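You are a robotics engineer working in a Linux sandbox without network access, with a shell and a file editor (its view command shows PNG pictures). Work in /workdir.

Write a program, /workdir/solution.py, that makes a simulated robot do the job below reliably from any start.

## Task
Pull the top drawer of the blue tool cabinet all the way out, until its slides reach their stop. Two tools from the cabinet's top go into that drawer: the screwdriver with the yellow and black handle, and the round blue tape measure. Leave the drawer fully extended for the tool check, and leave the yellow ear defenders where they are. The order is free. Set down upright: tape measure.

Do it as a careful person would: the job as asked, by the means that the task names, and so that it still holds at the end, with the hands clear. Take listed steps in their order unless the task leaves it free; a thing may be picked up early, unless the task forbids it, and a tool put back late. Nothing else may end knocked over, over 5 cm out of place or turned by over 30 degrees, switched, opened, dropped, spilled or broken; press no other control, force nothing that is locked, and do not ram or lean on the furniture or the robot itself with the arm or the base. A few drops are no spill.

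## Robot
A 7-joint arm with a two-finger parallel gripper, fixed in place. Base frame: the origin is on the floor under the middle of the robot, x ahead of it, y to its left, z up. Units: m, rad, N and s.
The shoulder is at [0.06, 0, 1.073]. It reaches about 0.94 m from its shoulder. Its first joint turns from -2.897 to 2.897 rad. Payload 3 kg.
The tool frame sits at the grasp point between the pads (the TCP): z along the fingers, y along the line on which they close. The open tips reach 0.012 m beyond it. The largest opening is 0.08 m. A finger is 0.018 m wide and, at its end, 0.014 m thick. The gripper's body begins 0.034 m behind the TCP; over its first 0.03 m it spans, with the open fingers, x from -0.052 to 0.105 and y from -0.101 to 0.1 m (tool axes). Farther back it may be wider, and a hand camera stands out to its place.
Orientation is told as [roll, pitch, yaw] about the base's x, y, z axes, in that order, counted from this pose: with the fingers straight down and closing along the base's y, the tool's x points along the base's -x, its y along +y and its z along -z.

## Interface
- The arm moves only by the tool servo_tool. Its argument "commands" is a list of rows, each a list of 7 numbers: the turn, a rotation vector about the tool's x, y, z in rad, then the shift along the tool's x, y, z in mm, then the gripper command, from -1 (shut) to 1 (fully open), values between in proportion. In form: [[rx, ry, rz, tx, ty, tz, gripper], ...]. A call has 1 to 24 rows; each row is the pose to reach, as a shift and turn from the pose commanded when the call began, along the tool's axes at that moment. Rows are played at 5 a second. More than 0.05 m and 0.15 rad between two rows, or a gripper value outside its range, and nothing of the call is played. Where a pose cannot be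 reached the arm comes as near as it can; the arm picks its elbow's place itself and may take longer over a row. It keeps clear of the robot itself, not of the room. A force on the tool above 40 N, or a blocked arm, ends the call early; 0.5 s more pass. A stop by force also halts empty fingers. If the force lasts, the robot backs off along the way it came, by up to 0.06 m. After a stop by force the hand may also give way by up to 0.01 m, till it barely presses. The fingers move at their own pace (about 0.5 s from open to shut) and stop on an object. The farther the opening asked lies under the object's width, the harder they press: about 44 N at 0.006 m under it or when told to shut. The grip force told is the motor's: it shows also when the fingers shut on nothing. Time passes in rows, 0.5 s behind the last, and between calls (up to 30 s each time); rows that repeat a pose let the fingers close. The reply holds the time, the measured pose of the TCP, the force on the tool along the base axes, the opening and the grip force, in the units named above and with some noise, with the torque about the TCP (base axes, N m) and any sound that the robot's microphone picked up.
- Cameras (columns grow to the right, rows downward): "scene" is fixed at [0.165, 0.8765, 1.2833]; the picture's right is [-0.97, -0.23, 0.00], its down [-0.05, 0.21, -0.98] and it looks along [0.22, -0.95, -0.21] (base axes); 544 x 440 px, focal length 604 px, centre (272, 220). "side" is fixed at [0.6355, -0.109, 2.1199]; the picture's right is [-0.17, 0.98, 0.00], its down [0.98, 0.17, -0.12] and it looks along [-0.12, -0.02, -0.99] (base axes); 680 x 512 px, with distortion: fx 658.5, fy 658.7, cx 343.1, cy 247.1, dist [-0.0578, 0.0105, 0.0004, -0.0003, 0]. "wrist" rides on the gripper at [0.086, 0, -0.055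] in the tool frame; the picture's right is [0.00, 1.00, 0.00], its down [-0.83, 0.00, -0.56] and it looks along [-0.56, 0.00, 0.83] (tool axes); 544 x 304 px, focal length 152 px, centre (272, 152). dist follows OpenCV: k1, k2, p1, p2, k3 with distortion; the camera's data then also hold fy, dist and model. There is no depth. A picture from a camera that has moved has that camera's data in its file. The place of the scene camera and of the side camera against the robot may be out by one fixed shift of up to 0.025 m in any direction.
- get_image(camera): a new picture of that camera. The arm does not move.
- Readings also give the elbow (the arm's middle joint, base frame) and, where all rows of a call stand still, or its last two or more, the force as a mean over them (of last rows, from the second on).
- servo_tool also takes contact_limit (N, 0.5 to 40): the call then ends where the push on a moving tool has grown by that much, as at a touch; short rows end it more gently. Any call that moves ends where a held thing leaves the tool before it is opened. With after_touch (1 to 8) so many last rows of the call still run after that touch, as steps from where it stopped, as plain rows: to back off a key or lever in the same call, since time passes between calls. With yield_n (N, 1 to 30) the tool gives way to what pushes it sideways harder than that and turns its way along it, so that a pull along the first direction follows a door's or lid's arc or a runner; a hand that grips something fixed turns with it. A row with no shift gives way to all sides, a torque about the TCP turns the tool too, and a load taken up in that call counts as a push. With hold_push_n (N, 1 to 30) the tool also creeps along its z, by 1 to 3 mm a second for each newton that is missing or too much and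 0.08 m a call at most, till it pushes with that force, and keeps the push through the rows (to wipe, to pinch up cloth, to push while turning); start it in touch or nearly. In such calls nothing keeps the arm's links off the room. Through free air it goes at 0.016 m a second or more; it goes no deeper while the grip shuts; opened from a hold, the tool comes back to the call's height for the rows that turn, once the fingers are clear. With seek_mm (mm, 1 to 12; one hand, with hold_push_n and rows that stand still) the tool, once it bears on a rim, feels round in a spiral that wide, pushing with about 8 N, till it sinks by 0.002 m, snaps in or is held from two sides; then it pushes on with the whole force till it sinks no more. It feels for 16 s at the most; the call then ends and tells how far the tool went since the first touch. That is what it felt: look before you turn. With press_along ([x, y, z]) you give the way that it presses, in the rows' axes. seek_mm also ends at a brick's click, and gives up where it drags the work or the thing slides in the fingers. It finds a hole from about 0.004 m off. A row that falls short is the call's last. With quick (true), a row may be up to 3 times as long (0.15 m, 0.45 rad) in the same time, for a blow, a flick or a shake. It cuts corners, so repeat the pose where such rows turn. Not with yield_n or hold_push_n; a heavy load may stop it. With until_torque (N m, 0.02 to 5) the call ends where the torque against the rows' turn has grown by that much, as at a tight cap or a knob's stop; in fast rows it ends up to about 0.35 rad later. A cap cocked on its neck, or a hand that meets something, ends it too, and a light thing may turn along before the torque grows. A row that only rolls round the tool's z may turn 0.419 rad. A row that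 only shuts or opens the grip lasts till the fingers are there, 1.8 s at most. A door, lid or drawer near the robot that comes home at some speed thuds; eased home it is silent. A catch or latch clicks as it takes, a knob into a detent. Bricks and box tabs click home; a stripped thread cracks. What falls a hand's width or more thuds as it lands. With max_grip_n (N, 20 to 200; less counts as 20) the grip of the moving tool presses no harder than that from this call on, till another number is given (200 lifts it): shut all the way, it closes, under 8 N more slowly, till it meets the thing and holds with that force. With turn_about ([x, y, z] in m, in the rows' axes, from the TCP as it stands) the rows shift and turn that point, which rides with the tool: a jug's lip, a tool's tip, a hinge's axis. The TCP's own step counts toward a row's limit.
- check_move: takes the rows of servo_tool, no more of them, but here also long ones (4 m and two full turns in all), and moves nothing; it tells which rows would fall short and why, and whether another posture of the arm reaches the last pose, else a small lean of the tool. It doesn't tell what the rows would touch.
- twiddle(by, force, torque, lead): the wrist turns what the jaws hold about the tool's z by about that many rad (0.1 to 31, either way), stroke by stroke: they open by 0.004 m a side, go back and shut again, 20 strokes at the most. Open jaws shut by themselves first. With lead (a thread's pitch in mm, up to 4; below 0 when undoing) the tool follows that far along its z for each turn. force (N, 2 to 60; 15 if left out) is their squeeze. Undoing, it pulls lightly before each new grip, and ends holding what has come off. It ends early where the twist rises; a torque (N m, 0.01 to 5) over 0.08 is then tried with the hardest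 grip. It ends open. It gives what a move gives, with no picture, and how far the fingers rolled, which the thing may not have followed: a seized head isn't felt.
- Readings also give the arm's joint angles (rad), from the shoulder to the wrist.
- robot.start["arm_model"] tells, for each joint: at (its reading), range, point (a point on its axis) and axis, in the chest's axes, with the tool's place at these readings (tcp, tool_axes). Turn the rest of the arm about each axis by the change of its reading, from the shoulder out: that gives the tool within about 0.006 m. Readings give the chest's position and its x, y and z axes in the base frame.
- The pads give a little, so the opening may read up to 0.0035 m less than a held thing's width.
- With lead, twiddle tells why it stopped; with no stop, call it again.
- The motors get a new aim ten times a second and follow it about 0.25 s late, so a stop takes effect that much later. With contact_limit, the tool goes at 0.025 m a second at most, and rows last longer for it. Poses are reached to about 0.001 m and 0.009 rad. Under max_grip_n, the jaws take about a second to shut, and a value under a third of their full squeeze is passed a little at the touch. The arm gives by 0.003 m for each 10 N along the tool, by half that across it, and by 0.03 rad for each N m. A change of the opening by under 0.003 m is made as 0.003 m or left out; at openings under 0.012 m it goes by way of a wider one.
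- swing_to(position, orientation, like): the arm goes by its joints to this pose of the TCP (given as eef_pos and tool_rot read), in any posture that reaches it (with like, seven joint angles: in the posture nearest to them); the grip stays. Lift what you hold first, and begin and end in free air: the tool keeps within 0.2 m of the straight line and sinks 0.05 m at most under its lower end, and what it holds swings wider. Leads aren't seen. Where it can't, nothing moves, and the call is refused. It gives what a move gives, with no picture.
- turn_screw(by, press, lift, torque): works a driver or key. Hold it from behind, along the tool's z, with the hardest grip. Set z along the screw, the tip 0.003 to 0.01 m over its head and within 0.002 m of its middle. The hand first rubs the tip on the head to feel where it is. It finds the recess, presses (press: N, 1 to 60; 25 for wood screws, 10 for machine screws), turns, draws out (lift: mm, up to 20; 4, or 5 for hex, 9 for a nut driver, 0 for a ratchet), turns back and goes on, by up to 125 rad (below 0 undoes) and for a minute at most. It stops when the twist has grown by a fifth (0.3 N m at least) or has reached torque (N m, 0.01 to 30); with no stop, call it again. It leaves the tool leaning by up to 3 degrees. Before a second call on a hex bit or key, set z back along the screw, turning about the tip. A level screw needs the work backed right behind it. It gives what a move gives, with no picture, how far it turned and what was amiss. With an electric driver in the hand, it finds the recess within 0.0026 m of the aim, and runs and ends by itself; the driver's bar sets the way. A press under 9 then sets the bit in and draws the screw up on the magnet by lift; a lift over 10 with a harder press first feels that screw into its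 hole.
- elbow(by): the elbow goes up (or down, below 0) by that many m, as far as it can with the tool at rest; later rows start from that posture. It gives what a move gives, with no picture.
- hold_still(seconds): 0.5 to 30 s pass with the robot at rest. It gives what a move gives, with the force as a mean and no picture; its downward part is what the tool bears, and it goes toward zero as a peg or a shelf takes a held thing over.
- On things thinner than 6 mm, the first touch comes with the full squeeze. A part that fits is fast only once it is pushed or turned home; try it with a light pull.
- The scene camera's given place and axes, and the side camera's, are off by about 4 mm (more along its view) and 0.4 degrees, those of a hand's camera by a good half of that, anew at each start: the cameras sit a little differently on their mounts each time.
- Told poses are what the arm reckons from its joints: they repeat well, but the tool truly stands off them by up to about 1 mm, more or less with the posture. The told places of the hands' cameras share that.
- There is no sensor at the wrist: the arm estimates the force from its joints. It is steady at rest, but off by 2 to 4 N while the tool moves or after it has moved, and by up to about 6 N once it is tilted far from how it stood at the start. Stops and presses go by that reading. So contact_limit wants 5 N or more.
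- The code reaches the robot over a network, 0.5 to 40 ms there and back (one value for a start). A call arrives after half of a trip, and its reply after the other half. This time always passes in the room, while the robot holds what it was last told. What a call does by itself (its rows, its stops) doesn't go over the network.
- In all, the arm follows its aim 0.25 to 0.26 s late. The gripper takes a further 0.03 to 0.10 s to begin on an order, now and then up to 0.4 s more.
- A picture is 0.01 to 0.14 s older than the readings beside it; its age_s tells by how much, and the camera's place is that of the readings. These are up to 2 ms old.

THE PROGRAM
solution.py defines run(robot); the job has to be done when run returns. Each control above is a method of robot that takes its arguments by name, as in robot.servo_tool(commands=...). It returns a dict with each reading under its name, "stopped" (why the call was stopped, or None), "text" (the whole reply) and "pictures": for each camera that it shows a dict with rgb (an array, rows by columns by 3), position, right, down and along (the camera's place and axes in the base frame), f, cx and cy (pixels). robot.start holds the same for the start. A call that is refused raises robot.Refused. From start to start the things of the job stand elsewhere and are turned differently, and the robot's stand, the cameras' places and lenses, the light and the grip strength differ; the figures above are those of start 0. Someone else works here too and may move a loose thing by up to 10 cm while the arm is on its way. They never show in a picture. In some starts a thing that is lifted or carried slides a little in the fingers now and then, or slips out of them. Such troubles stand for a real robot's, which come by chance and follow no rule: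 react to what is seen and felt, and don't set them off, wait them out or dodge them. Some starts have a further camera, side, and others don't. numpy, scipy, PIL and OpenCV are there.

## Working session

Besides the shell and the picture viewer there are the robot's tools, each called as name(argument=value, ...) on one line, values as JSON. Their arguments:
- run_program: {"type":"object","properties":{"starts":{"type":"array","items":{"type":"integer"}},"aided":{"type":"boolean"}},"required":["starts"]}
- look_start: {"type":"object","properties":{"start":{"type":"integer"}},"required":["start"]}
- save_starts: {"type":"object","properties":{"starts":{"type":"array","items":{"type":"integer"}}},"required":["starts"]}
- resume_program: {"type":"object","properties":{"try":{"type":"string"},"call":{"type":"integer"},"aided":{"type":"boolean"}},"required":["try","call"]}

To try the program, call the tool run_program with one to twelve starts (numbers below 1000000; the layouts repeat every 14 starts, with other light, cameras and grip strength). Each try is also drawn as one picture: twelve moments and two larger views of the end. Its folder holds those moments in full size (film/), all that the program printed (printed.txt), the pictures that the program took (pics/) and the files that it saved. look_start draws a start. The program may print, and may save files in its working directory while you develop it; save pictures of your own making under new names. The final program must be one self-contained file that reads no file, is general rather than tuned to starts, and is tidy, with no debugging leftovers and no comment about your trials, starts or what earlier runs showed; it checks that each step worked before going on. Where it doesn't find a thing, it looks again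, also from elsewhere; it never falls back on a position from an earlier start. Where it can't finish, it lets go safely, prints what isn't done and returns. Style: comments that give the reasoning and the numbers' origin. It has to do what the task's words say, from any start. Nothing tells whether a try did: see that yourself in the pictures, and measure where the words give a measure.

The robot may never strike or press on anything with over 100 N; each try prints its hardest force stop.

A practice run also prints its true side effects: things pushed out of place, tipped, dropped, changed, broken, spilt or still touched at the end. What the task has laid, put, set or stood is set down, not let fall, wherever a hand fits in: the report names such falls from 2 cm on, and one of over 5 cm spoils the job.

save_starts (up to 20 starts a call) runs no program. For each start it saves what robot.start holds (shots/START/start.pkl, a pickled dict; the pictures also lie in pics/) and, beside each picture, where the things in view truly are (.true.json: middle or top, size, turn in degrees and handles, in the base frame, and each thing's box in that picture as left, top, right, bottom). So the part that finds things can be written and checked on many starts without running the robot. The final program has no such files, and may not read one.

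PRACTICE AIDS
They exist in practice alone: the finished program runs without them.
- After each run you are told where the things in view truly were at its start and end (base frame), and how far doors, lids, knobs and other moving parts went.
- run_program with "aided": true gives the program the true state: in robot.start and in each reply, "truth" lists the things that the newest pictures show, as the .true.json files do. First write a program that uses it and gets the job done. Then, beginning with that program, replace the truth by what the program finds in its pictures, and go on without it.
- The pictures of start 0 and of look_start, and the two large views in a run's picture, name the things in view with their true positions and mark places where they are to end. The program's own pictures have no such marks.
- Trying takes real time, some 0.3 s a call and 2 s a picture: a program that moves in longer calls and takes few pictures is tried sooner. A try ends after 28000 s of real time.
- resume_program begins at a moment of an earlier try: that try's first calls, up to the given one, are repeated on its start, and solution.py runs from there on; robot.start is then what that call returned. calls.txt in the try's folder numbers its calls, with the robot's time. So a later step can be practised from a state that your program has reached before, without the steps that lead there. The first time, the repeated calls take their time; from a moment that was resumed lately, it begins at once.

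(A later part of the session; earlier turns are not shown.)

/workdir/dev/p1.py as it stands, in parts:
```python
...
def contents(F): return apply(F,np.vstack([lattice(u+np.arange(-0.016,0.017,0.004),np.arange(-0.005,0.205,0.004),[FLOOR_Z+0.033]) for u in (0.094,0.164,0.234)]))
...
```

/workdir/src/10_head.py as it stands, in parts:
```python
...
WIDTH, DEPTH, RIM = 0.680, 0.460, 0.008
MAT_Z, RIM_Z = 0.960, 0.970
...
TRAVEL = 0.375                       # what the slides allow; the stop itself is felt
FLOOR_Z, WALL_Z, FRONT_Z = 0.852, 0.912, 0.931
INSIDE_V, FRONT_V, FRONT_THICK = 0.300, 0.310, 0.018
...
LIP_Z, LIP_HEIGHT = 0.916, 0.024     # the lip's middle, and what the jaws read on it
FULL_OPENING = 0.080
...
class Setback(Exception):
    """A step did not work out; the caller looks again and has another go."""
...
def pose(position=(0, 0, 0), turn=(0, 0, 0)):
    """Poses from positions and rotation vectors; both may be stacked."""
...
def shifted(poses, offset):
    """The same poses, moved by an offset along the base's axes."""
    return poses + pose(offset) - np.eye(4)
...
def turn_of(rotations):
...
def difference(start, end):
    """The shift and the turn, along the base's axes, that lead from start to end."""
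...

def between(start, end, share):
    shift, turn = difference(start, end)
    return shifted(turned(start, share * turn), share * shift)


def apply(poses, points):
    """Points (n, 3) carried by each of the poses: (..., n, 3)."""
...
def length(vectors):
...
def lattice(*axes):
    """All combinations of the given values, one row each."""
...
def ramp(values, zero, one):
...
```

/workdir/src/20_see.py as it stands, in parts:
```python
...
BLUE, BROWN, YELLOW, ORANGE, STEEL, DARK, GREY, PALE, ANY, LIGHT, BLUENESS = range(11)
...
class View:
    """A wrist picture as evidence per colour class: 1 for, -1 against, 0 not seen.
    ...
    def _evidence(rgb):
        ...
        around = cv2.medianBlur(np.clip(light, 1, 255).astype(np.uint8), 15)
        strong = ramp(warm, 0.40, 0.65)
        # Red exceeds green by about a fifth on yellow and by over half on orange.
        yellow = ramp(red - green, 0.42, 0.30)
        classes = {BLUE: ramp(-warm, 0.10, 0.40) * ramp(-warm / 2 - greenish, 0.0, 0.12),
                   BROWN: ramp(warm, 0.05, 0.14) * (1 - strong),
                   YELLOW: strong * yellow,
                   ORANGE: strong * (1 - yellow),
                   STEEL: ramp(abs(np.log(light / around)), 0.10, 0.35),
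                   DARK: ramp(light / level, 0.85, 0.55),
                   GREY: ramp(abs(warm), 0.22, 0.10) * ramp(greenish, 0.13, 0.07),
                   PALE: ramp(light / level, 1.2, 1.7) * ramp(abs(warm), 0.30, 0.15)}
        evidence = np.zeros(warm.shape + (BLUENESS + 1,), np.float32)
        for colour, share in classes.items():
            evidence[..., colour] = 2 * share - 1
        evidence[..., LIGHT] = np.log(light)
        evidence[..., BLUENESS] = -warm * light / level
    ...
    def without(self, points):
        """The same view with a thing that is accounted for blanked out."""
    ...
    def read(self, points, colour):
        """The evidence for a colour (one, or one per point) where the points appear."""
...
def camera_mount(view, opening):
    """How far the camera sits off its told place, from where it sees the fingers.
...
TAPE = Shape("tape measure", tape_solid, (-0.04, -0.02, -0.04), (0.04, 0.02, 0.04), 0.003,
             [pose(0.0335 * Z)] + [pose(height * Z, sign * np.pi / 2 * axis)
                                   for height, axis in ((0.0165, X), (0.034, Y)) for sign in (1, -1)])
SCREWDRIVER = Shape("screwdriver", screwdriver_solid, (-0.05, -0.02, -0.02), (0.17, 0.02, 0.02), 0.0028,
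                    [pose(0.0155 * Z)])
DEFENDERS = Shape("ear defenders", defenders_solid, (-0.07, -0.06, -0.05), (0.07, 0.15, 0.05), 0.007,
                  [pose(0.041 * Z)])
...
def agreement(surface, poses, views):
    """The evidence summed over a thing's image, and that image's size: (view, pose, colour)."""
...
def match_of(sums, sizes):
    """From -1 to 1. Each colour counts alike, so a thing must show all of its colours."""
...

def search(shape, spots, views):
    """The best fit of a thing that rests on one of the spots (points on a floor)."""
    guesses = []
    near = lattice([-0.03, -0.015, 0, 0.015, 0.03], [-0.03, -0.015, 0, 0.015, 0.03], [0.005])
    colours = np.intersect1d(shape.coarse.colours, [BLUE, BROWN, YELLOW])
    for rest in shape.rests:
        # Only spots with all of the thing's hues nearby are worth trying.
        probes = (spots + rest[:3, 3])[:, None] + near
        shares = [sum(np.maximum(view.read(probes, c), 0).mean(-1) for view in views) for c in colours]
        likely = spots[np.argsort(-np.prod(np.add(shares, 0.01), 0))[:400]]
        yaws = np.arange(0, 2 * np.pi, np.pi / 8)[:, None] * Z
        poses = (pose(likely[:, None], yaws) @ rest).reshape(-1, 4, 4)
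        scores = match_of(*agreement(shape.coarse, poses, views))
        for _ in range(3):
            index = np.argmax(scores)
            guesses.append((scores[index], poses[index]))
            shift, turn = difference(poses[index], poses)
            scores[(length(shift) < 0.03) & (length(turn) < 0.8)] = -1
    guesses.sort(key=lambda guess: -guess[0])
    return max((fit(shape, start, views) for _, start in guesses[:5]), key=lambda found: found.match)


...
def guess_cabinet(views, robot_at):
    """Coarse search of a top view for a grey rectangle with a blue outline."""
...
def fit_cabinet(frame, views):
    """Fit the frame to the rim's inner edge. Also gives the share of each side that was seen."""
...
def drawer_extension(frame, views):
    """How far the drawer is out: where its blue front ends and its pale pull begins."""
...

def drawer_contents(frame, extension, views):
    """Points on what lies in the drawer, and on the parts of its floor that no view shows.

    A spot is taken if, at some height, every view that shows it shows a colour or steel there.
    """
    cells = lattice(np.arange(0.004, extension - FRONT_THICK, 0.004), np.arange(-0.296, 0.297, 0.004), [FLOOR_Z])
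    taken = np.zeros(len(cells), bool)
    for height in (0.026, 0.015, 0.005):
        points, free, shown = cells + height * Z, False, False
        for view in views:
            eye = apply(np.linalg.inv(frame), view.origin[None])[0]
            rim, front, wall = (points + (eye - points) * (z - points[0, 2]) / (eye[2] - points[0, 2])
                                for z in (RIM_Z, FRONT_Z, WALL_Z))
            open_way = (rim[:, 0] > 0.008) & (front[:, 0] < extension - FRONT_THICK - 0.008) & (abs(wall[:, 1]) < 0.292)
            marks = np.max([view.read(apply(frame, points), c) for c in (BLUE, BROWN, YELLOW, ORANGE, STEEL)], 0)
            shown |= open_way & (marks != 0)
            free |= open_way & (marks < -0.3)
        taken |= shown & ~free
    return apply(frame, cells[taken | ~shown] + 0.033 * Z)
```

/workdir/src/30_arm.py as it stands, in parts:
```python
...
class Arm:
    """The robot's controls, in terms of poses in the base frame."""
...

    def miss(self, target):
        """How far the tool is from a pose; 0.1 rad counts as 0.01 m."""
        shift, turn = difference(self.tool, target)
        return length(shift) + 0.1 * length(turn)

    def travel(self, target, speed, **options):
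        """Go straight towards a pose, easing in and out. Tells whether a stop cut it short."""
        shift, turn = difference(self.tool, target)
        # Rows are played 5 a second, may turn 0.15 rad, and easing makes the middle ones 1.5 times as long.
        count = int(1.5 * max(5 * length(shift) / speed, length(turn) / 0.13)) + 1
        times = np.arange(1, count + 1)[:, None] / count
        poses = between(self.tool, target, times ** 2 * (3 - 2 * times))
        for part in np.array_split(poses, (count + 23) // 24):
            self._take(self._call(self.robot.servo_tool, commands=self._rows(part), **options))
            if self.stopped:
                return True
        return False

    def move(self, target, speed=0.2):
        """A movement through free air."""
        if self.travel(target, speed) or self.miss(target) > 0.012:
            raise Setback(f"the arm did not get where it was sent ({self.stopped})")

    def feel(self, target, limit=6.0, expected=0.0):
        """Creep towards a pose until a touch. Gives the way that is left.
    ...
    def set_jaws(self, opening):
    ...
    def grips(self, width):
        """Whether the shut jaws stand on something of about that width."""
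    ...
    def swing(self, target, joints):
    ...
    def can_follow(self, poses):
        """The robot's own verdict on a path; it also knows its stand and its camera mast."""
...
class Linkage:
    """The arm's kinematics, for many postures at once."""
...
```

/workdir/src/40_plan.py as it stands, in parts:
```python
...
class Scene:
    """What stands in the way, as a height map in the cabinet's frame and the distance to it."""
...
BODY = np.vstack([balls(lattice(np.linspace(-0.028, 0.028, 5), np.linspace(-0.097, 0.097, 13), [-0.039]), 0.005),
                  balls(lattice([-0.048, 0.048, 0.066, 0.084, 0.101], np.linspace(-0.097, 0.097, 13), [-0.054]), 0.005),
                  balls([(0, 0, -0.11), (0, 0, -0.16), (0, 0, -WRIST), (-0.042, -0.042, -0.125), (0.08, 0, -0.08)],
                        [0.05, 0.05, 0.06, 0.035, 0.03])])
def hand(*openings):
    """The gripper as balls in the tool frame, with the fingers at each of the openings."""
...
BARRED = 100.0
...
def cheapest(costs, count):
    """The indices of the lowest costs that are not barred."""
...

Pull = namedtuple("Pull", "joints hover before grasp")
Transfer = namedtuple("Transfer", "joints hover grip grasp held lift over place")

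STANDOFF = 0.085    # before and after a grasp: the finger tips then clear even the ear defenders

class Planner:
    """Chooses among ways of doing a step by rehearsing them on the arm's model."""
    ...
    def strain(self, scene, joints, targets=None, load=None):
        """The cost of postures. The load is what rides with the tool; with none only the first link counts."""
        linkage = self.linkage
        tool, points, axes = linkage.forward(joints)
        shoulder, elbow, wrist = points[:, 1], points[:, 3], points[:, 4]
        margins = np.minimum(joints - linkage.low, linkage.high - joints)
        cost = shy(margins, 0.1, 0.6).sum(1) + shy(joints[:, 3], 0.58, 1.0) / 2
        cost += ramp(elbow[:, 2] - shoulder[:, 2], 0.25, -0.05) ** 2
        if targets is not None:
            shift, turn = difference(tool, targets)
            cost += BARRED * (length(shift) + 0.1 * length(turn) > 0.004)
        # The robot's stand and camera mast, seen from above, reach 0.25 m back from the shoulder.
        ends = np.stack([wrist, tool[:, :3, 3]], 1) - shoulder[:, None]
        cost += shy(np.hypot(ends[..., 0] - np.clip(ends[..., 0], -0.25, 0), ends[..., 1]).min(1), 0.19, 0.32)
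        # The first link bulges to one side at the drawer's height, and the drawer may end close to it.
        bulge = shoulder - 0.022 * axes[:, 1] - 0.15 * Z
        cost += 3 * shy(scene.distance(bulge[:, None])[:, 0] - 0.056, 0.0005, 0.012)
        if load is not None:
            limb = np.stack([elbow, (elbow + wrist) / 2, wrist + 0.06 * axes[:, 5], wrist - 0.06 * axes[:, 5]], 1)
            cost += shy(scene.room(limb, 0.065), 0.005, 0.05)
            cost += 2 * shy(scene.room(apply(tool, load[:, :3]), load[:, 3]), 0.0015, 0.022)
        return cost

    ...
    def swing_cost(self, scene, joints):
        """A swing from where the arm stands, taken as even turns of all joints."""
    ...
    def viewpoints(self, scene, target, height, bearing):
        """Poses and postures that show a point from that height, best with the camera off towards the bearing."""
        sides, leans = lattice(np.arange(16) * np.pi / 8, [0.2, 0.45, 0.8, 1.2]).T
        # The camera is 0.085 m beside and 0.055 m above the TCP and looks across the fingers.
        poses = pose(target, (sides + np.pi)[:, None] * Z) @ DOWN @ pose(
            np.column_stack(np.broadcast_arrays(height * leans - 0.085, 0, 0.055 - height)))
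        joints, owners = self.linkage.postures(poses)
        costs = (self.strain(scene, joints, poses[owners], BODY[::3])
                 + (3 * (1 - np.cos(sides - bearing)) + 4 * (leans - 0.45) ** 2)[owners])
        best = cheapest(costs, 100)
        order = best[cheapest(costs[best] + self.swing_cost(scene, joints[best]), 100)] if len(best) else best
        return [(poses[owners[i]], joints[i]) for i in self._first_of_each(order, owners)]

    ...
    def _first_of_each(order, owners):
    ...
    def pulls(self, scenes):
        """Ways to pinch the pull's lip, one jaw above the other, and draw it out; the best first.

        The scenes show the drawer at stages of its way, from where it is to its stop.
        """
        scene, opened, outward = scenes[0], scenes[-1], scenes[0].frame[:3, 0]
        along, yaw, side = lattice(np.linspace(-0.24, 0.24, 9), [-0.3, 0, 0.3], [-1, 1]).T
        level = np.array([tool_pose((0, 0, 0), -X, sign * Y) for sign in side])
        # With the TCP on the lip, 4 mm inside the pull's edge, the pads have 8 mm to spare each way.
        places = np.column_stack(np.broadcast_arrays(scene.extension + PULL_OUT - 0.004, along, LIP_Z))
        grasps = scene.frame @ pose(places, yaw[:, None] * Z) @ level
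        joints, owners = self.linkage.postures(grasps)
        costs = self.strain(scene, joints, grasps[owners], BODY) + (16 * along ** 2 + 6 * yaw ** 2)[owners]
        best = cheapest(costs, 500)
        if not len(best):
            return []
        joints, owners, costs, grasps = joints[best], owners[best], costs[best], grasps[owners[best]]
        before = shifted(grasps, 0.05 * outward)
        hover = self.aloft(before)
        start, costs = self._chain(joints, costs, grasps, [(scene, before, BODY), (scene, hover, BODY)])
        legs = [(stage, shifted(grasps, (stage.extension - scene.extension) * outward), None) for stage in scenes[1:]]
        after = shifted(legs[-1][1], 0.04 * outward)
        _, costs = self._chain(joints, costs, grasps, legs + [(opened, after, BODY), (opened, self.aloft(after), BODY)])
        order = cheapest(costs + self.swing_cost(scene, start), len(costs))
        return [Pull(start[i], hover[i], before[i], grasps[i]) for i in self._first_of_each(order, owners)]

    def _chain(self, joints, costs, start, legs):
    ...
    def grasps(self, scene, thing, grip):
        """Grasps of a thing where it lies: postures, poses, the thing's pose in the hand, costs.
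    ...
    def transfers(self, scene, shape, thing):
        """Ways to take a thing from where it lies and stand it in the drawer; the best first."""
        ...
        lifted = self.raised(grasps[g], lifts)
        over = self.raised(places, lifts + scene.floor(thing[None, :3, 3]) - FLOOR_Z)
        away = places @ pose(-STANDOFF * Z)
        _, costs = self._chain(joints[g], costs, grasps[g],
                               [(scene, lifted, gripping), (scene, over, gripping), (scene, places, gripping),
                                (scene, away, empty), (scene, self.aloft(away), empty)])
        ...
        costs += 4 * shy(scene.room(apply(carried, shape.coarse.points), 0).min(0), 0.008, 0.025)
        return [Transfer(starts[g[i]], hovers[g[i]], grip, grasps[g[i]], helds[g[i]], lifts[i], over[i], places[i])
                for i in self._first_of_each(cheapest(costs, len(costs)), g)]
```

View /workdir/pics/z.png

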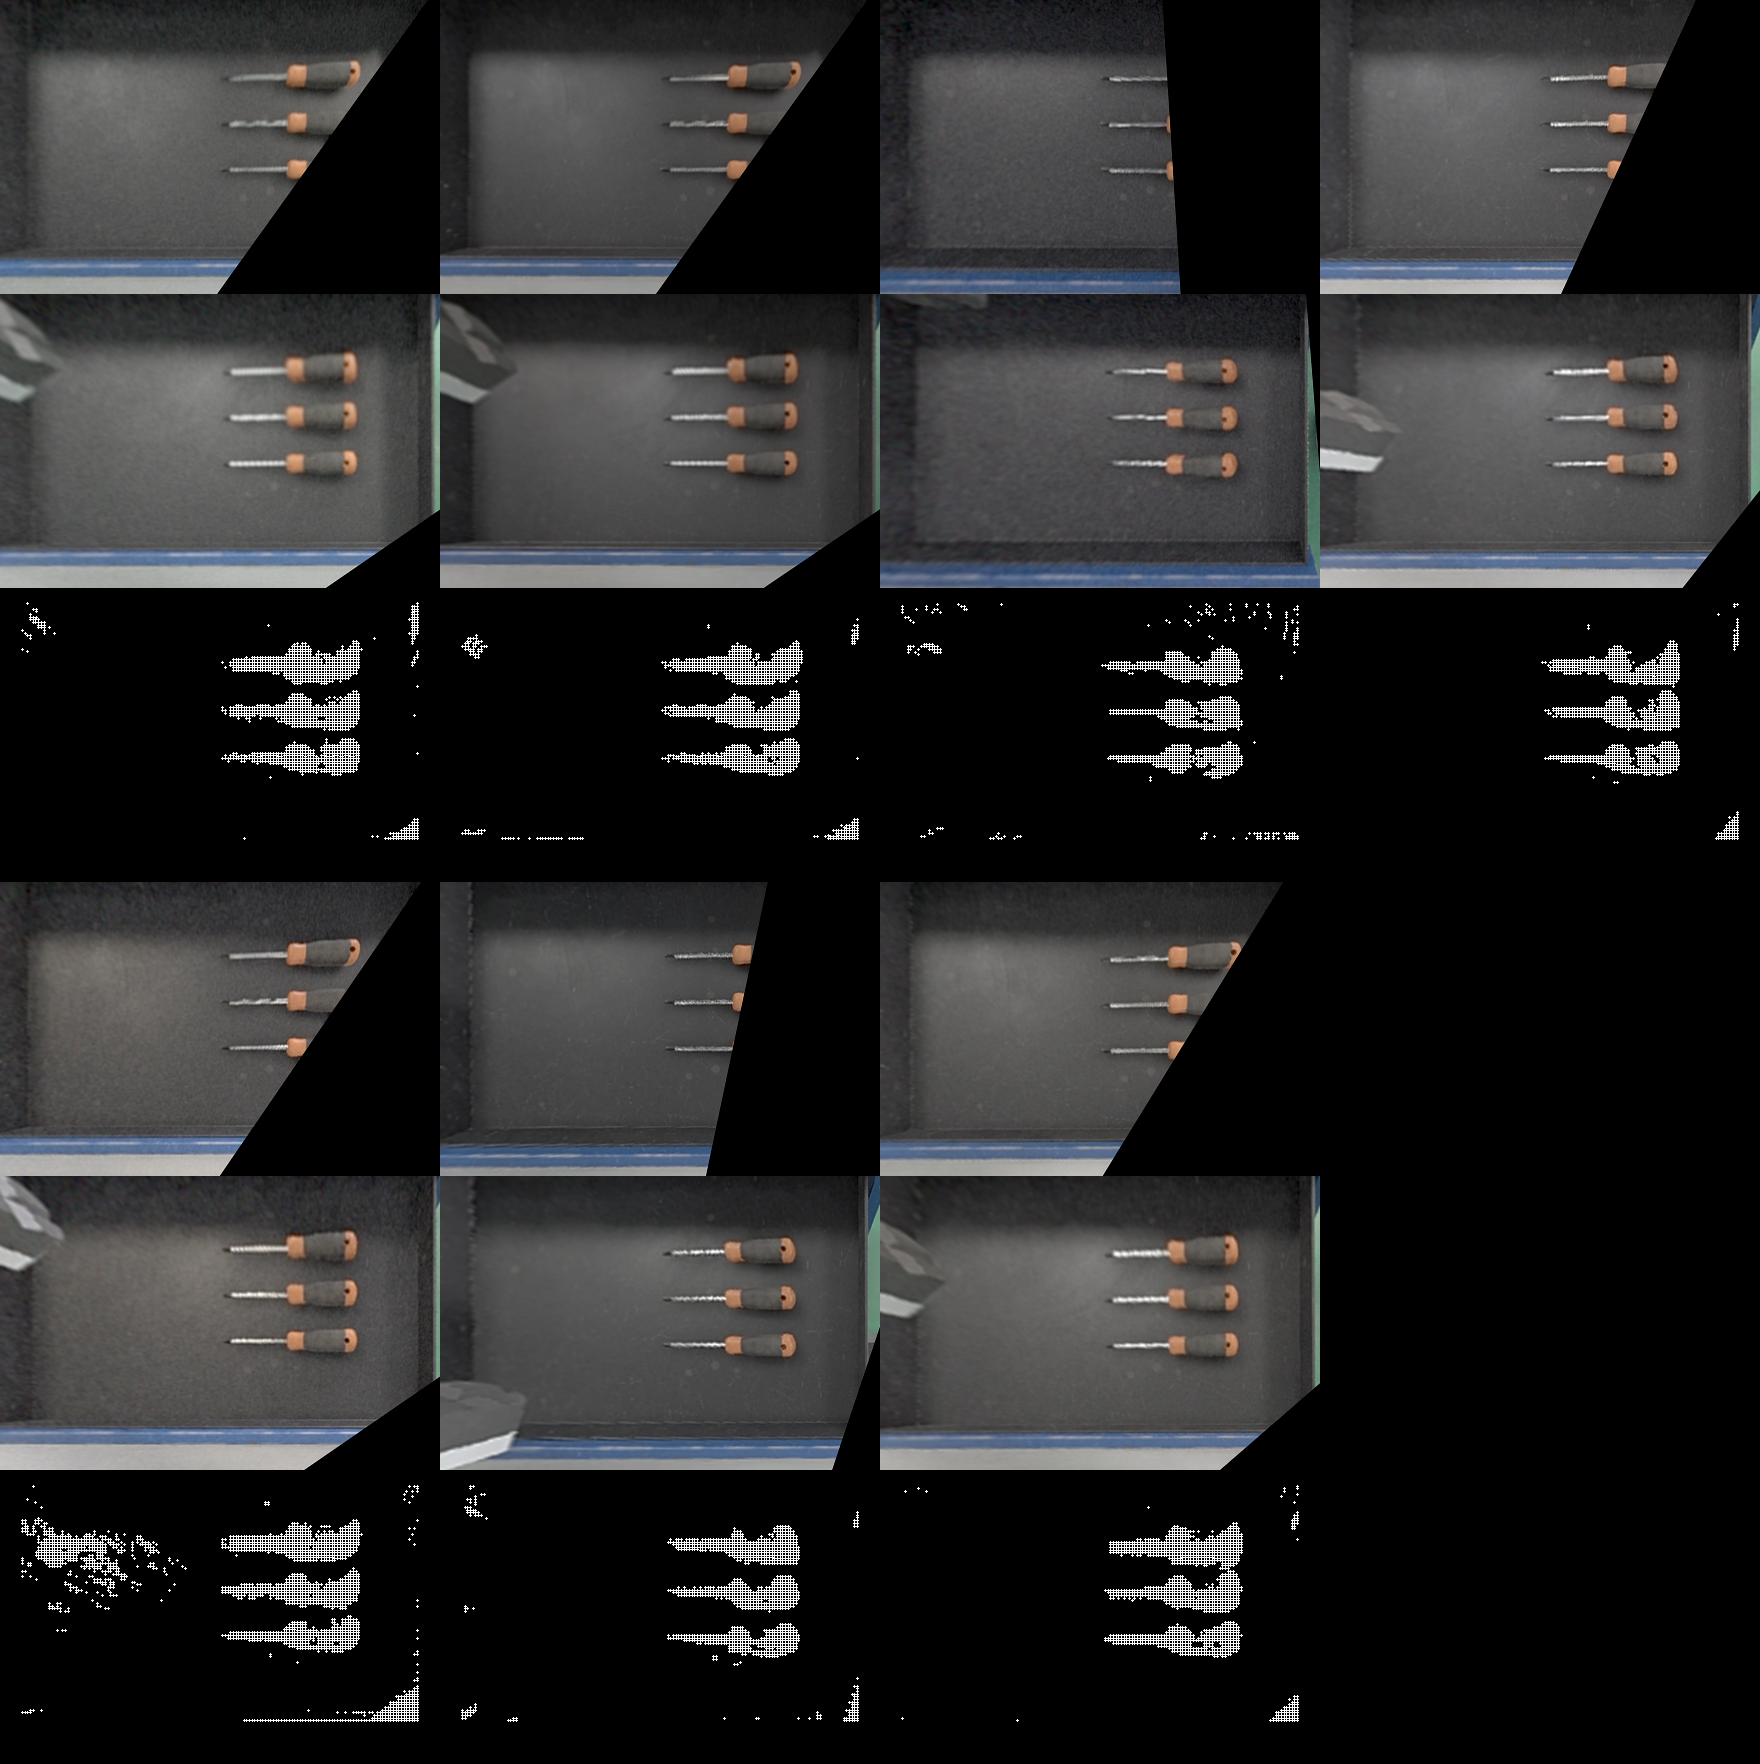

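```bash
cd /workdir && python - <<'EOF'
s=open('src/20_see.py').read()
a=s.index('def drawer_contents')
s=s[:a]+'''DRAWER_CELLS = lattice(np.arange(1, 89) * 0.004, np.arange(-74, 75) * 0.004, [FLOOR_Z])


def drawer_contents(frame, views, earlier):
    """Which cells of the open drawer's floor are taken; a cell that no view shows stays as it was.

    A cell is taken if, at some height, every view that shows it has a colour or steel there.
    """
    taken = np.zeros(len(DRAWER_CELLS), bool)
    for height in (0.026, 0.015, 0.005):
        points, free, shown = DRAWER_CELLS + height * Z, False, False
        for view in views:
            eye = apply(np.linalg.inv(frame), view.origin[None])[0]
            rim, front, wall = (points + (eye - points) * (z - points[0, 2]) / (eye[2] - points[0, 2])
                                for z in (RIM_Z, FRONT_Z, WALL_Z))
            gaps = np.min([rim[:, 0], TRAVEL - FRONT_THICK - front[:, 0], INSIDE_V - abs(wall[:, 1])], 0)
            marks = np.max([view.read(apply(frame, points), c) for c in (BLUE, YELLOW, ORANGE, STEEL)], 0)
            shown |= (gaps > 0.008) & (marks != 0)
            free |= (gaps > 0.008) & (marks < -0.3)
        taken |= shown & ~free
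    # Grain makes specks; even a bare shaft covers 25 cells.
    labels = ndimage.label(taken.reshape(88, -1), np.ones((3, 3)))[0].ravel()
    return taken & (np.bincount(labels)[labels] >= 20) | earlier & ~shown
'''
s=s.replace("STEEL: ramp(abs(np.log(light / around)), 0.10, 0.35)","STEEL: ramp(abs(np.log((light + 10) / (around + 10))), 0.09, 0.30)")
open('src/20_see.py','w').write(s)
EOF
cat > src/50_job.py <<'EOF'


# ---------------------------------------------------------------- the job

TOP_SPOTS = lattice(np.arange(0.02 - DEPTH, -0.015, 0.01), np.arange(-0.32, 0.325, 0.01), [MAT_Z])
DRAWER_SPOTS = lattice(np.arange(0.0, 0.345, 0.01), np.arange(-0.28, 0.285, 0.01), [FLOOR_Z])
CONTENTS_HEIGHT = 0.033     # what already lies in the drawer is no higher than a screwdriver's handle
FOUND = 0.25                # the things match by 0.4 to 0.8, other places by 0.1 at most


class Job:
    """Look, do the next thing that is missing, look again."""

    def __init__(self, robot):
        self.arm = Arm(robot)
        self.linkage = Linkage(robot.start)
        self.planner = Planner(self.arm, self.linkage)
        picture, tool, opening = robot.start["pictures"]["wrist"], self.arm.tool, self.arm.opening
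        self.mount = camera_mount(View(picture, tool, opening), opening)
        self.top_views = [View(picture, tool, opening, self.mount)]
        self.frame, self.extension, self.stop_felt = None, 0.0, False
        self.things, self.set_down_here = {}, set()
        self.contents = np.ones(len(DRAWER_CELLS), bool)
        self.surveys = 0

    # ------------------------------------------------------------ getting about

    def scene(self, extension=None, without=(), reserved=()):
        """The cabinet and all that is known to be on it and in it; before it is found, nothing."""
        if self.frame is None:
            return Scene(pose(10 * X), 0.0)
        points = [apply(place, shape.fine.points) for shape, place in self.things.items() if shape not in without]
        low = np.vstack([apply(self.frame, DRAWER_CELLS[self.contents & self.drawer_is_out()]), *reserved])
        low[:, 2] = FLOOR_Z + CONTENTS_HEIGHT
        return Scene(self.frame, self.extension if extension is None else extension, np.vstack(points + [low]))

    def rise(self):
        aloft = self.planner.aloft(self.arm.tool)
        if self.arm.miss(aloft) > 0.004:
            self.arm.move(aloft)

    def swing_to_first(self, plans):
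        """Swing to the start of the first plan that the robot, too, finds it can follow."""
        self.rise()
        for plan in plans[:8]:
            try:
                self.arm.swing(plan.path[0], plan.joints)
                if len(plan.path) == 1 or self.arm.can_follow(plan.path[1:]):
                    return plan
            except Setback:
                self.rise()
        raise Setback("the arm has no way to get there")

    # ------------------------------------------------------------ looking

    def look(self):
        picture = self.arm.picture()
        return View(picture, self.arm.tool, self.arm.opening, self.mount)

    def look_at(self, target, height, turns):
        """Pictures of a point from the robot's side of it, each from so much farther round."""
        x, y, _ = self.linkage.shoulder - target
        scene, views = self.scene(), []
        for turn in turns:
            self.swing_to_first(self.planner.viewpoints(scene, target, height, np.arctan2(y, x) + turn))
            views.append(self.look())
        return views

    def look_at_top(self, turn=0.0):
        # From 0.33 m up the wide lens takes in the whole top.
        return self.look_at(apply(self.frame, TOP_SPOTS).mean(0), 0.33, (turn - 0.6, turn + 0.6))

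    def find_cabinet(self):
        """Guess from the first picture, confirm from above; failing that, look all round."""
        views, shoulder = list(self.top_views), self.linkage.shoulder
        for bearing in (None, 0.0, 1.1, -1.1, 2.1, -2.1):
            if bearing is not None:
                spot = shoulder + (0.6 * np.cos(bearing), 0.6 * np.sin(bearing), MAT_Z - shoulder[2])
                views += self.look_at(spot, 0.36, [0])
            frame, seen = fit_cabinet(guess_cabinet(views, shoulder), views)
            if (seen > 0.2).sum() >= 2:
                self.frame = frame
                self.top_views = self.look_at_top()
                self.frame, seen = fit_cabinet(guess_cabinet(self.top_views, shoulder), self.top_views)
                if (seen > 0.5).sum() >= 3:
                    return
                self.frame, views = None, views + self.top_views
        raise Setback("the blue cabinet is not to be seen")

    def survey(self, turn):
        """Measure the drawer and, once it is out, find the loose things and the room in it."""
        drawer_views = self.look_at(apply(self.frame, DRAWER_SPOTS).mean(0), 0.38, (turn - 0.6, turn + 0.6))
        self.extension = np.clip(drawer_extension(self.frame, drawer_views), 0, TRAVEL)
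        if not self.drawer_is_out():
            return
        self.top_views = self.top_views[-2:] + self.look_at_top(turn)
        self.frame = fit_cabinet(self.frame, self.top_views)[0]
        views = {MAT_Z: self.top_views[-2:], FLOOR_Z: drawer_views}
        # The plainest thing comes first, and each that is found is blanked out for the next.
        for shape in (DEFENDERS, SCREWDRIVER, TAPE):
            place = self.locate(shape, views)
            if place is None:
                self.things.pop(shape, None)
                continue
            self.things[shape] = place
            outline = apply(place, shape.fine.points[shape.fine.colours != DARK])
            views = {level: [view.without(outline) for view in views[level]] for level in views}
        self.contents = drawer_contents(self.frame, views[FLOOR_Z], self.contents)

    def locate(self, shape, views):
        """Where a thing is now: where it last was, or else anywhere on the top or in the drawer."""
        if shape in self.things:
            last = self.things[shape]
            found = fit(shape, last, views[MAT_Z if last[2, 3] > MAT_Z else FLOOR_Z])
            if found.match > 0.5:
                return found.pose
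        found = max((search(shape, apply(self.frame, spots), views[spots[0, 2]])
                     for spots in (TOP_SPOTS, DRAWER_SPOTS)), key=lambda sighting: sighting.match)
        return found.pose if found.match > FOUND else None

    def drawer_is_out(self):
        # The pictures measure the drawer to about 2 mm.
        return self.stop_felt and self.extension > TRAVEL - 0.005

    def lies_right(self, shape):
        """Whether a thing was last seen in the drawer, the tape measure upright."""
        if shape not in self.things:
            return False
        place = self.things[shape]
        return place[2, 3] < WALL_Z and (shape is not TAPE or place[2, 2] > 0.95)

    # ------------------------------------------------------------ the drawer

    def pull_drawer(self):
        arm, outward, way = self.arm, self.frame[:3, 0], TRAVEL - self.extension
        scenes = [self.scene(extension) for extension in np.linspace(self.extension, TRAVEL, 4)]
        _, before, grasp, *_ = self.swing_to_first(self.planner.pulls(scenes)).path
        self.stop_felt = False
        arm.set_jaws(PULL_OPENING)
        arm.move(before)
        try:
            if arm.feel(grasp) > 0.008:
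                raise Setback("the fingers met something before the pull")
            arm.set_jaws(0)
            if not arm.grips(LIP_HEIGHT):
                raise Setback("the jaws missed the pull")
            gripped_at = arm.tool
            if way > 0.025:
                # One smooth stroke, so that nothing rolls about inside; the hand gives way to the slides.
                arm.travel(shifted(gripped_at, (way - 0.02) * outward), 0.12, yield_n=8)
            if arm.grips(LIP_HEIGHT):
                # 12 N more is well over the drawer's drag and under what even a weak grip holds.
                rest = way - (arm.tool[:3, 3] - gripped_at[:3, 3]) @ outward
                left = arm.feel(shifted(arm.tool, (rest + 0.02) * outward), limit=12, expected=0.021)
                self.stop_felt = 0.002 < left < 0.03 and arm.grips(LIP_HEIGHT)
            self.extension = min(self.extension + (arm.tool[:3, 3] - gripped_at[:3, 3]) @ outward, TRAVEL)
            if not self.stop_felt:
                raise Setback("the drawer's stop was not felt")
        finally:
            arm.set_jaws(PULL_OPENING)
            arm.move(shifted(arm.tool, 0.04 * outward), 0.1)

    # ------------------------------------------------------------ the tools

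    def room_for(self, shape, before):
        """What the hand and a tool will need of the drawer once another tool has gone in."""
        try:
            plans = self.planner.transfers(self.scene(without=(shape, before)), shape, self.things[shape])
        except Setback:
            return []
        return [np.vstack([apply(plan.path[-1], hand(plan.grip.opening)[:, :3]),
                           apply(plan.path[-1] @ plan.held, shape.fine.points)]) for plan in plans[:1]]

    def approach(self, shape, reserved):
        """Get the open hand above a thing. Gives the plan, and the grasp as a last look corrects it."""
        for _ in range(3):
            assumed, scene = self.things[shape], self.scene(without=[shape], reserved=reserved)
            plan = self.swing_to_first(self.planner.transfers(scene, shape, assumed))
            self.arm.set_jaws(plan.grip.opening)
            self.arm.move(plan.path[1])
            view = self.look()
            found = fit(shape, assumed, [view])
            if found.match < FOUND:
                raise Setback(f"the {shape.name} is no longer where it was")
            for other, place in self.things.items():
                if other is not shape and is_gone(other, place, view):
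                    raise Setback(f"the {other.name} is no longer where it was")
            self.things[shape] = found.pose
            self.frame = fit_cabinet(self.frame, self.top_views + [view])[0]
            grasp, load = found.pose @ np.linalg.inv(assumed) @ plan.path[2], hand(plan.grip.opening, plan.grip.width)
            room = self.scene(without=[shape]).room(apply(grasp, load[:, :3]), load[:, 3])
            if gap(grasp, plan.path[2]) < 0.02 and room > 0.001:
                return plan, grasp
        raise Setback(f"the {shape.name} does not stay in one place")

    def slide_in_hand(self, shape, plan):
        """How the hand has to shift and pitch to make up for the thing's slide between the pads."""
        view, tool = self.look(), self.arm.tool
        self.check_grip(shape, plan)
        x, y, z = tool[:3, :3].T
        found = fit(shape, tool @ plan.held, [view], shifts=(x, z), turns=(y,))
        return plan.held @ np.linalg.inv(found.pose) @ tool if found.match > FOUND else np.eye(4)

    def check_grip(self, shape, plan):
        if not self.arm.grips(plan.grip.width):
            raise Setback(f"the {shape.name} is not between the jaws")

    def set_down(self, place):
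        """Lower the held thing until it stands. Tells whether that was about where it should."""
        if self.arm.tool[2, 3] - place[2, 3] > 0.06:
            self.arm.move(shifted(place, 0.045 * Z), 0.12)
        return self.arm.feel(shifted(place, -0.025 * Z), expected=0.028) < 0.040

    def let_go(self, opening):
        """Open the jaws and draw the fingers back; empty jaws open only once they are clear."""
        if self.arm.opening > 0.004:
            self.arm.set_jaws(opening)
        self.arm.move(self.arm.tool @ pose(-STANDOFF * Z), 0.1)
        self.arm.set_jaws(FULL_OPENING)

    def stow(self, shape, reserved):
        arm = self.arm
        plan, grasp = self.approach(shape, reserved)
        lifted, over, place = plan.path[3:]
        arm.move(grasp @ pose(-STANDOFF * Z), 0.1)
        way_back = []
        try:
            if arm.feel(grasp) > 0.004:
                raise Setback(f"the fingers met something beside the {shape.name}")
            arm.set_jaws(0)
            self.check_grip(shape, plan)
            self.set_down_here.discard(shape)
            way_back.append(shifted(grasp, lifted[:3, 3] - plan.path[2][:3, 3]))
            arm.move(way_back[-1], 0.08)
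            slide = self.slide_in_hand(shape, plan)
            if gap(slide, np.eye(4)) > 0.04:
                raise Setback(f"the {shape.name} sits badly in the hand")
            arm.move(over @ slide, 0.2)
            way_back.append(arm.tool)
            slide = self.slide_in_hand(shape, plan)
            if not self.set_down(place @ slide):
                raise Setback(f"the {shape.name} met something above the drawer's floor")
            self.check_grip(shape, plan)
            self.things[shape] = arm.tool @ np.linalg.inv(slide) @ plan.held
            self.set_down_here.add(shape)
        except Setback:
            # What is still in the hand goes back to where it came from.
            if way_back and arm.opening > 0.004:
                for waypoint in reversed(way_back):
                    arm.move(waypoint, 0.1)
                self.set_down(grasp)
            raise
        finally:
            self.let_go(plan.grip.opening)

    # ------------------------------------------------------------ all of it

    def undone(self):
        missing = [] if self.drawer_is_out() else ["the drawer is not out at its stop"]
        return missing + [f"the {shape.name} is not {'upright ' * (shape is TAPE)}in the drawer"
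                          for shape in (TAPE, SCREWDRIVER) if not self.lies_right(shape)]

    def work(self):
        self.find_cabinet()
        # The tape measure goes first: it is high enough to be in the way of a hand on the screwdriver.
        failures, turn = {TAPE: 0, SCREWDRIVER: 0}, 0.0
        for round_number in range(14):
            try:
                self.survey(turn)
                if not self.drawer_is_out():
                    self.pull_drawer()
                    continue
                # A tool that only slipped into its place is taken up and set down properly, if that can be done.
                waiting = [shape for shape in failures if not self.lies_right(shape)
                           or shape not in self.set_down_here and failures[shape] < 3]
                if not waiting:
                    return
                if any(shape not in self.things for shape in waiting):
                    turn = (-1) ** round_number * (0.5 + 0.1 * round_number)
                waiting = [shape for shape in waiting if shape in self.things]
                if waiting:
                    shape = min(waiting, key=lambda candidate: failures[candidate] // 2)
                    failures[shape] += 1
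                    both = shape is TAPE and SCREWDRIVER in waiting
                    self.stow(shape, self.room_for(SCREWDRIVER, TAPE) if both else [])
            except Setback as setback:
                print(f"Setback: {setback}; looking again.")
        self.survey(0.0)


def run(robot):
    job = Job(robot)
    try:
        job.work()
        job.rise()
    except Setback as setback:
        print(f"Stopped: {setback}.")
    missing = job.undone()
    print("Not done: " + "; ".join(missing) + "." if missing else
          "Done: the drawer is out at its stop, with the screwdriver and the upright tape measure in it.")
EOF
python - <<'EOF'
s=open('/workdir/src/40_plan.py').read()
s=s.replace('''Pull = namedtuple("Pull", "joints hover before grasp")
Transfer = namedtuple("Transfer", "joints hover grip grasp held lift over place")
''','''# A path is a list of tool poses, and joints is the posture in which to begin it.
Plan = namedtuple("Plan", "joints path")
Transfer = namedtuple("Transfer", "joints path grip held")
''')
s=s.replace("STANDOFF = 0.085 ","PULL_OPENING = 0.060\nSTANDOFF = 0.085 ")
s=s.replace("return [(poses[owners[i]], joints[i]) for i in","return [Plan(joints[i], [poses[owners[i]]]) for i in")
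s=s.replace('''        _, costs = self._chain(joints, costs, grasps, legs + [(opened, after, BODY), (opened, self.aloft(after), BODY)])
        order = cheapest(costs + self.swing_cost(scene, start), len(costs))
        return [Pull(start[i], hover[i], before[i], grasps[i]) for i in self._first_of_each(order, owners)]''','''        legs += [(opened, after, BODY), (opened, self.aloft(after), BODY)]
        costs = self._chain(joints, costs, grasps, legs)[1] + self.swing_cost(scene, start)
        paths = np.stack([hover, before, grasps] + [end for _, end, _ in legs], 1)
        return [Plan(start[i], paths[i]) for i in self._first_of_each(cheapest(costs, len(costs)), owners)]''')
s=s.replace('''        return [Transfer(starts[g[i]], hovers[g[i]], grip, grasps[g[i]], helds[g[i]], lifts[i], over[i], places[i])
''','''        paths = np.stack([hovers[g], above[g], grasps[g], lifted, over, places], 1)
        return [Transfer(starts[g[i]], paths[i], grip, helds[g[i]])
''')
s=s.replace('''            shift, turn = difference(tool, targets)
            cost += BARRED * (length(shift) + 0.1 * length(turn) > 0.004)''','''            cost += BARRED * (gap(tool, targets) > 0.004)''')
open('/workdir/src/40_plan.py','w').write(s)
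s=open('/workdir/src/30_arm.py').read()
a=s.index("    def miss("); b=s.index("    def travel(")
s=s[:a]+s[b:]; s=s.replace("self.miss(target)","gap(self.tool, target)")
open('/workdir/src/30_arm.py','w').write(s)
s=open('/workdir/src/50_job.py').read().replace("self.arm.miss(aloft)","gap(self.arm.tool, aloft)"); open('/workdir/src/50_job.py','w').write(s)
s=open('/workdir/src/10_head.py').read()
s=s.replace('''def between(''','''def gap(start, end):
    """How far two poses are apart; 0.1 rad counts as 0.01 m."""
    shift, turn = difference(start, end)
    return length(shift) + 0.1 * length(turn)


def between(''')
open('/workdir/src/10_head.py','w').write(s)
s=open('/workdir/src/20_see.py').read()
s=s.replace('''def search(shape''','''def is_gone(shape, place, view):
    """Whether a view shows the place where a thing was, and nothing like the thing there."""
    return match_of(*agreement(shape.coarse, place, [view])) < -0.5


def search(shape''')
open('/workdir/src/20_see.py','w').write(s)
EOF
cat > dev/90_debug.py <<'EOF'


# ---- development logging
import pickle, time
np.set_printoptions(precision=3, suppress=True, linewidth=220)
_run, _LOG, _J = run, [], []
def _uv(T):
    d = np.linalg.inv(_J[0].frame if _J[0].frame is not None else np.eye(4)) @ T
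    return np.r_[d[:3, 3], np.arctan2(d[1, 0], d[0, 0])].round(4).tolist()
def _wrap(cls, name, after):
    f = getattr(cls, name)
    def g(self, *a, **k):
        r = f(self, *a, **k); after(self, r, *a, **k); return r
    setattr(cls, name, g)
_wrap(Job, '__init__', lambda s, r, *a: (_J.append(s), print('mount', s.mount * 1000)))
def _pic(s, r):
    _LOG.append(dict(picture=r, tool=s.tool, opening=s.opening, mount=_J[0].mount, frame=_J[0].frame, things={k.name: v for k, v in _J[0].things.items()}))
_wrap(Arm, 'picture', _pic)
_N = [0]
_call0 = Arm._call
def _call1(self, control, **k):
    _N[0] += 1
    try: r = _call0(self, control, **k)
    except Setback as e: print('  #%d refused' % _N[0], str(e)[:300]); raise
    if r.get('stopped'): print('  #%d stopped: %s | at %s F %s open %s' % (_N[0], str(r['stopped'])[:110], r['eef_pos'], r['force'], r['opening']))
    if r.get('sound') or 'thud' in r['text']: print('  #%d SOUND' % _N[0], r['text'][-200:])
    if 'commands' in k and 'eef_pos' not in r and not r['text'].startswith('every row'): print('  check:', r['text'][:300])
    return r
Arm._call = _call1
_wrap(Arm, 'swing', lambda s, r, t, j: print('  #%d swing' % _N[0], s.joints, 'off %.2f' % abs(s.joints - j).max()))
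_wrap(Arm, 'feel', lambda s, r, t, **k: print('  #%d feel left %.4f' % (_N[0], r), k, s.joints))
_wrap(Arm, 'set_jaws', lambda s, r, o: o == 0 and print('  #%d shut' % _N[0], s.opening))
_wrap(Job, 'find_cabinet', lambda s, r: print('cabinet', s.frame[:2, 3], np.degrees(np.arctan2(s.frame[1, 0], s.frame[0, 0])).round(2)))
_wrap(Job, 'survey', lambda s, r, t: print('#%d survey ext %.4f' % (_N[0], s.extension), s.frame[:2, 3], {k.name: (v[:3, 3].round(3).tolist(), round(float(np.degrees(np.arctan2(v[1, 0], v[0, 0]))))) for k, v in s.things.items()}, 'contents', s.contents.sum(), 'cpu %.0f' % time.process_time()))
_wrap(Job, 'slide_in_hand', lambda s, r, *a: print('  #%d slide' % _N[0], r[:3, 3] * 1000, np.degrees(turn_of(r[:3, :3])).round(1), s.arm.opening))
def _app(s, r, shape, res):
    p, g = r; rel = np.linalg.inv(s.things[shape]) @ g
    print('  #%d approach' % _N[0], shape.name, s.things[shape][:3, 3], 'corr', difference(p.path[2], g)[0] * 1000, np.degrees(difference(p.path[2], g)[1][2]).round(1), 'dir', rel[:3, 2], 'at', rel[:3, 3] * 1000, 'lift %.2f' % (p.path[3][2, 3] - p.path[2][2, 3]), 'from', _uv(s.things[shape]), 'goal', _uv(p.path[-1] @ p.held))
_wrap(Job, 'approach', _app)
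_fit0, _search0, _IN = fit, search, []
def fit(shape, *a, **k):
    r = _fit0(shape, *a, **k)
    if not _IN: print('    fit', shape.name, '%.2f' % r.match)
    return r
def search(shape, *a):
    _IN.append(1); r = _search0(shape, *a); _IN.pop(); print('    search', shape.name, '%.2f' % r.match, r.pose[:3, 3], 'up %.0f' % r.pose[2, 2]); return r
def run(robot):
    try: _run(robot)
    finally: pickle.dump(_LOG, open('log.pkl', 'wb'))
EOF
cat > build.sh <<'EOF'
#!/bin/bash
cd /workdir; if [ "$1" = final ]; then cat src/*.py > solution.py; else cat src/*.py dev/90_debug.py > solution.py; fi; python -c "import ast;ast.parse(open('solution.py').read())" && wc -l solution.py
EOF
chmod +x build.sh; ./build.sh
```

```text
1265 solution.py
```

run_program(starts=[1])

```text
start 1: the program ran to its end; ended at 308 s after 186 calls; force stops 0; side effects: none; picture: runs/008_start1/film.png
truly, at the start (base frame, m): top tool cabinet drawer middle [0.671, 0.4, 0.872], slid to 0.0 (shut 0.0, open 0.375); flat screwdriver middle [0.73, 0.146, 0.975], turned 46.0 degrees; tape measure middle [0.803, 0.297, 0.993], turned 4.0 degrees
truly, at the end (base frame, m): top tool cabinet drawer middle [0.296, 0.4, 0.872], slid to 0.375 (shut 0.0, open 0.375); flat screwdriver middle [0.362, 0.55, 0.867], turned 107.0 degrees; top tool cabinet drawer inside top [0.386, 0.4, 0.852], turned -90.0 degrees; tape measure middle [0.275, 0.581, 0.886], turned 150.0 degrees; ear defenders middle [0.714, 0.55, 1.001], turned 20.0 degrees
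truly, parts that move: top tool cabinet drawer slides from 0 (shut) to 375 (open) mm: 0 at the start, 0 to 375 on the way, 375 at the end; second tool cabinet drawer slides from 0 (shut) to 375 (open) mm: 0 at the start, 0 to 0 on the way, 0 at the end; third tool cabinet drawer slides from 0 (shut) to 375 (open) mm: 0 at the start, 0 to 0 on the way, 0 at the end; fourth tool cabinet drawer slides from 0 (shut) to 375 (open) mm: 0 at the start, 0 to 0 on the way, 0 at the end
 -0.817] off 0.06
    fit ear defenders 0.56
    fit screwdriver 0.62
    fit tape measure 0.53
#140 survey ext 0.3735 [0.54  0.399] {'ear defenders': ([0.728, 0.5, 1.001], 23), 'screwdriver': ([0.38, 0.49, 0.87], 108), 'tape measure': ([0.803, 0.295, 0.994], 4)} contents 820 cpu 49
Setback: no grasp is within reach; looking again.
  #141 swing [ 0.552 -0.443  0.38   2.218  0.168  1.337  0.468] off 0.01
  #144 swing [ 0.588 -0.386  0.173  2.194  0.063  1.326 -0.838] off 0.00
  #147 swing [ 0.602  0.405  0.061  1.091 -0.026  1.648  0.66 ] off 0.06
  #150 swing [ 0.312  0.501  0.059  0.941 -0.028  1.696 -0.819] off 0.06
    fit ear defenders 0.55
    fit screwdriver 0.62
    fit tape measure 0.45
    search tape measure 0.45 [0.803 0.296 0.993] up 1
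    search tape measure 0.00 [0.593 0.12  0.885] up 1
#152 survey ext 0.3735 [0.54  0.399] {'ear defenders': ([0.728, 0.501, 1.001], 23), 'screwdriver': ([0.38, 0.49, 0.87], 108), 'tape measure': ([0.803, 0.296, 0.993], 4)} contents 821 cpu 55
  #153 swing [ 0.431  0.548 -0.033  1.201 -0.077  1.147  0.358] off 0.03
    fit tape measure 0.64
  #158 approach tape measure [0.802 0.295 0.993] corr [-0.939 -0.292  0.   ] -0.4 dir [ 0.259 -0.    -0.966] at [-2.588  0.     9.659] lift 0.04 from [-0.2616, 0.104, 0.9935, -3.0787] goal [0.2649, -0.1798, 0.8855, -0.5236]
  #160 feel left 0.0009 {} [ 0.415  0.735 -0.03   1.23  -0.073  0.925  0.365]
  #161 shut 0.0321
    fit tape measure 0.04
  #164 slide [0. 0. 0.] [0. 0. 0.] 0.0321
    fit tape measure -0.04
  #168 slide [0. 0. 0.] [0. 0. 0.] 0.0319
  #170 stopped: stopped in row 10: the force on the tool changed by as much as was asked; the commanded pose now lies on the r | at [0.2783, 0.5789, 0.8947] F [1.0, -2.8, -2.1] open 0.0319
  #170 feel left 0.0246 {'expected': 0.028} [ 0.585  0.51   0.607  1.986 -0.037  0.698 -1.464]
  #175 swing [ 0.209 -0.527  0.648  2.204  0.318  1.382  0.339] off 0.00
  #178 swing [ 0.374 -0.407  0.353  2.192  0.143  1.335 -0.909] off 0.03
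  #181 swing [ 0.616  0.405  0.038  1.091 -0.012  1.649  0.654] off 0.04
  #184 swing [ 0.332  0.506  0.03   0.932 -0.012  1.703 -0.824] off 0.03
    fit ear defenders 0.55
    fit screwdriver 0.58
    fit tape measure 0.53
#186 survey ext 0.3735 [0.54  0.399] {'ear defenders': ([0.728, 0.501, 1.001], 23), 'screwdriver': ([0.38, 0.489, 0.87], 107), 'tape measure': ([0.277, 0.582, 0.885], 154)} contents 846 cpu 60
Done: the drawer is out at its stop, with the screwdriver and the upright tape measure in it.
```

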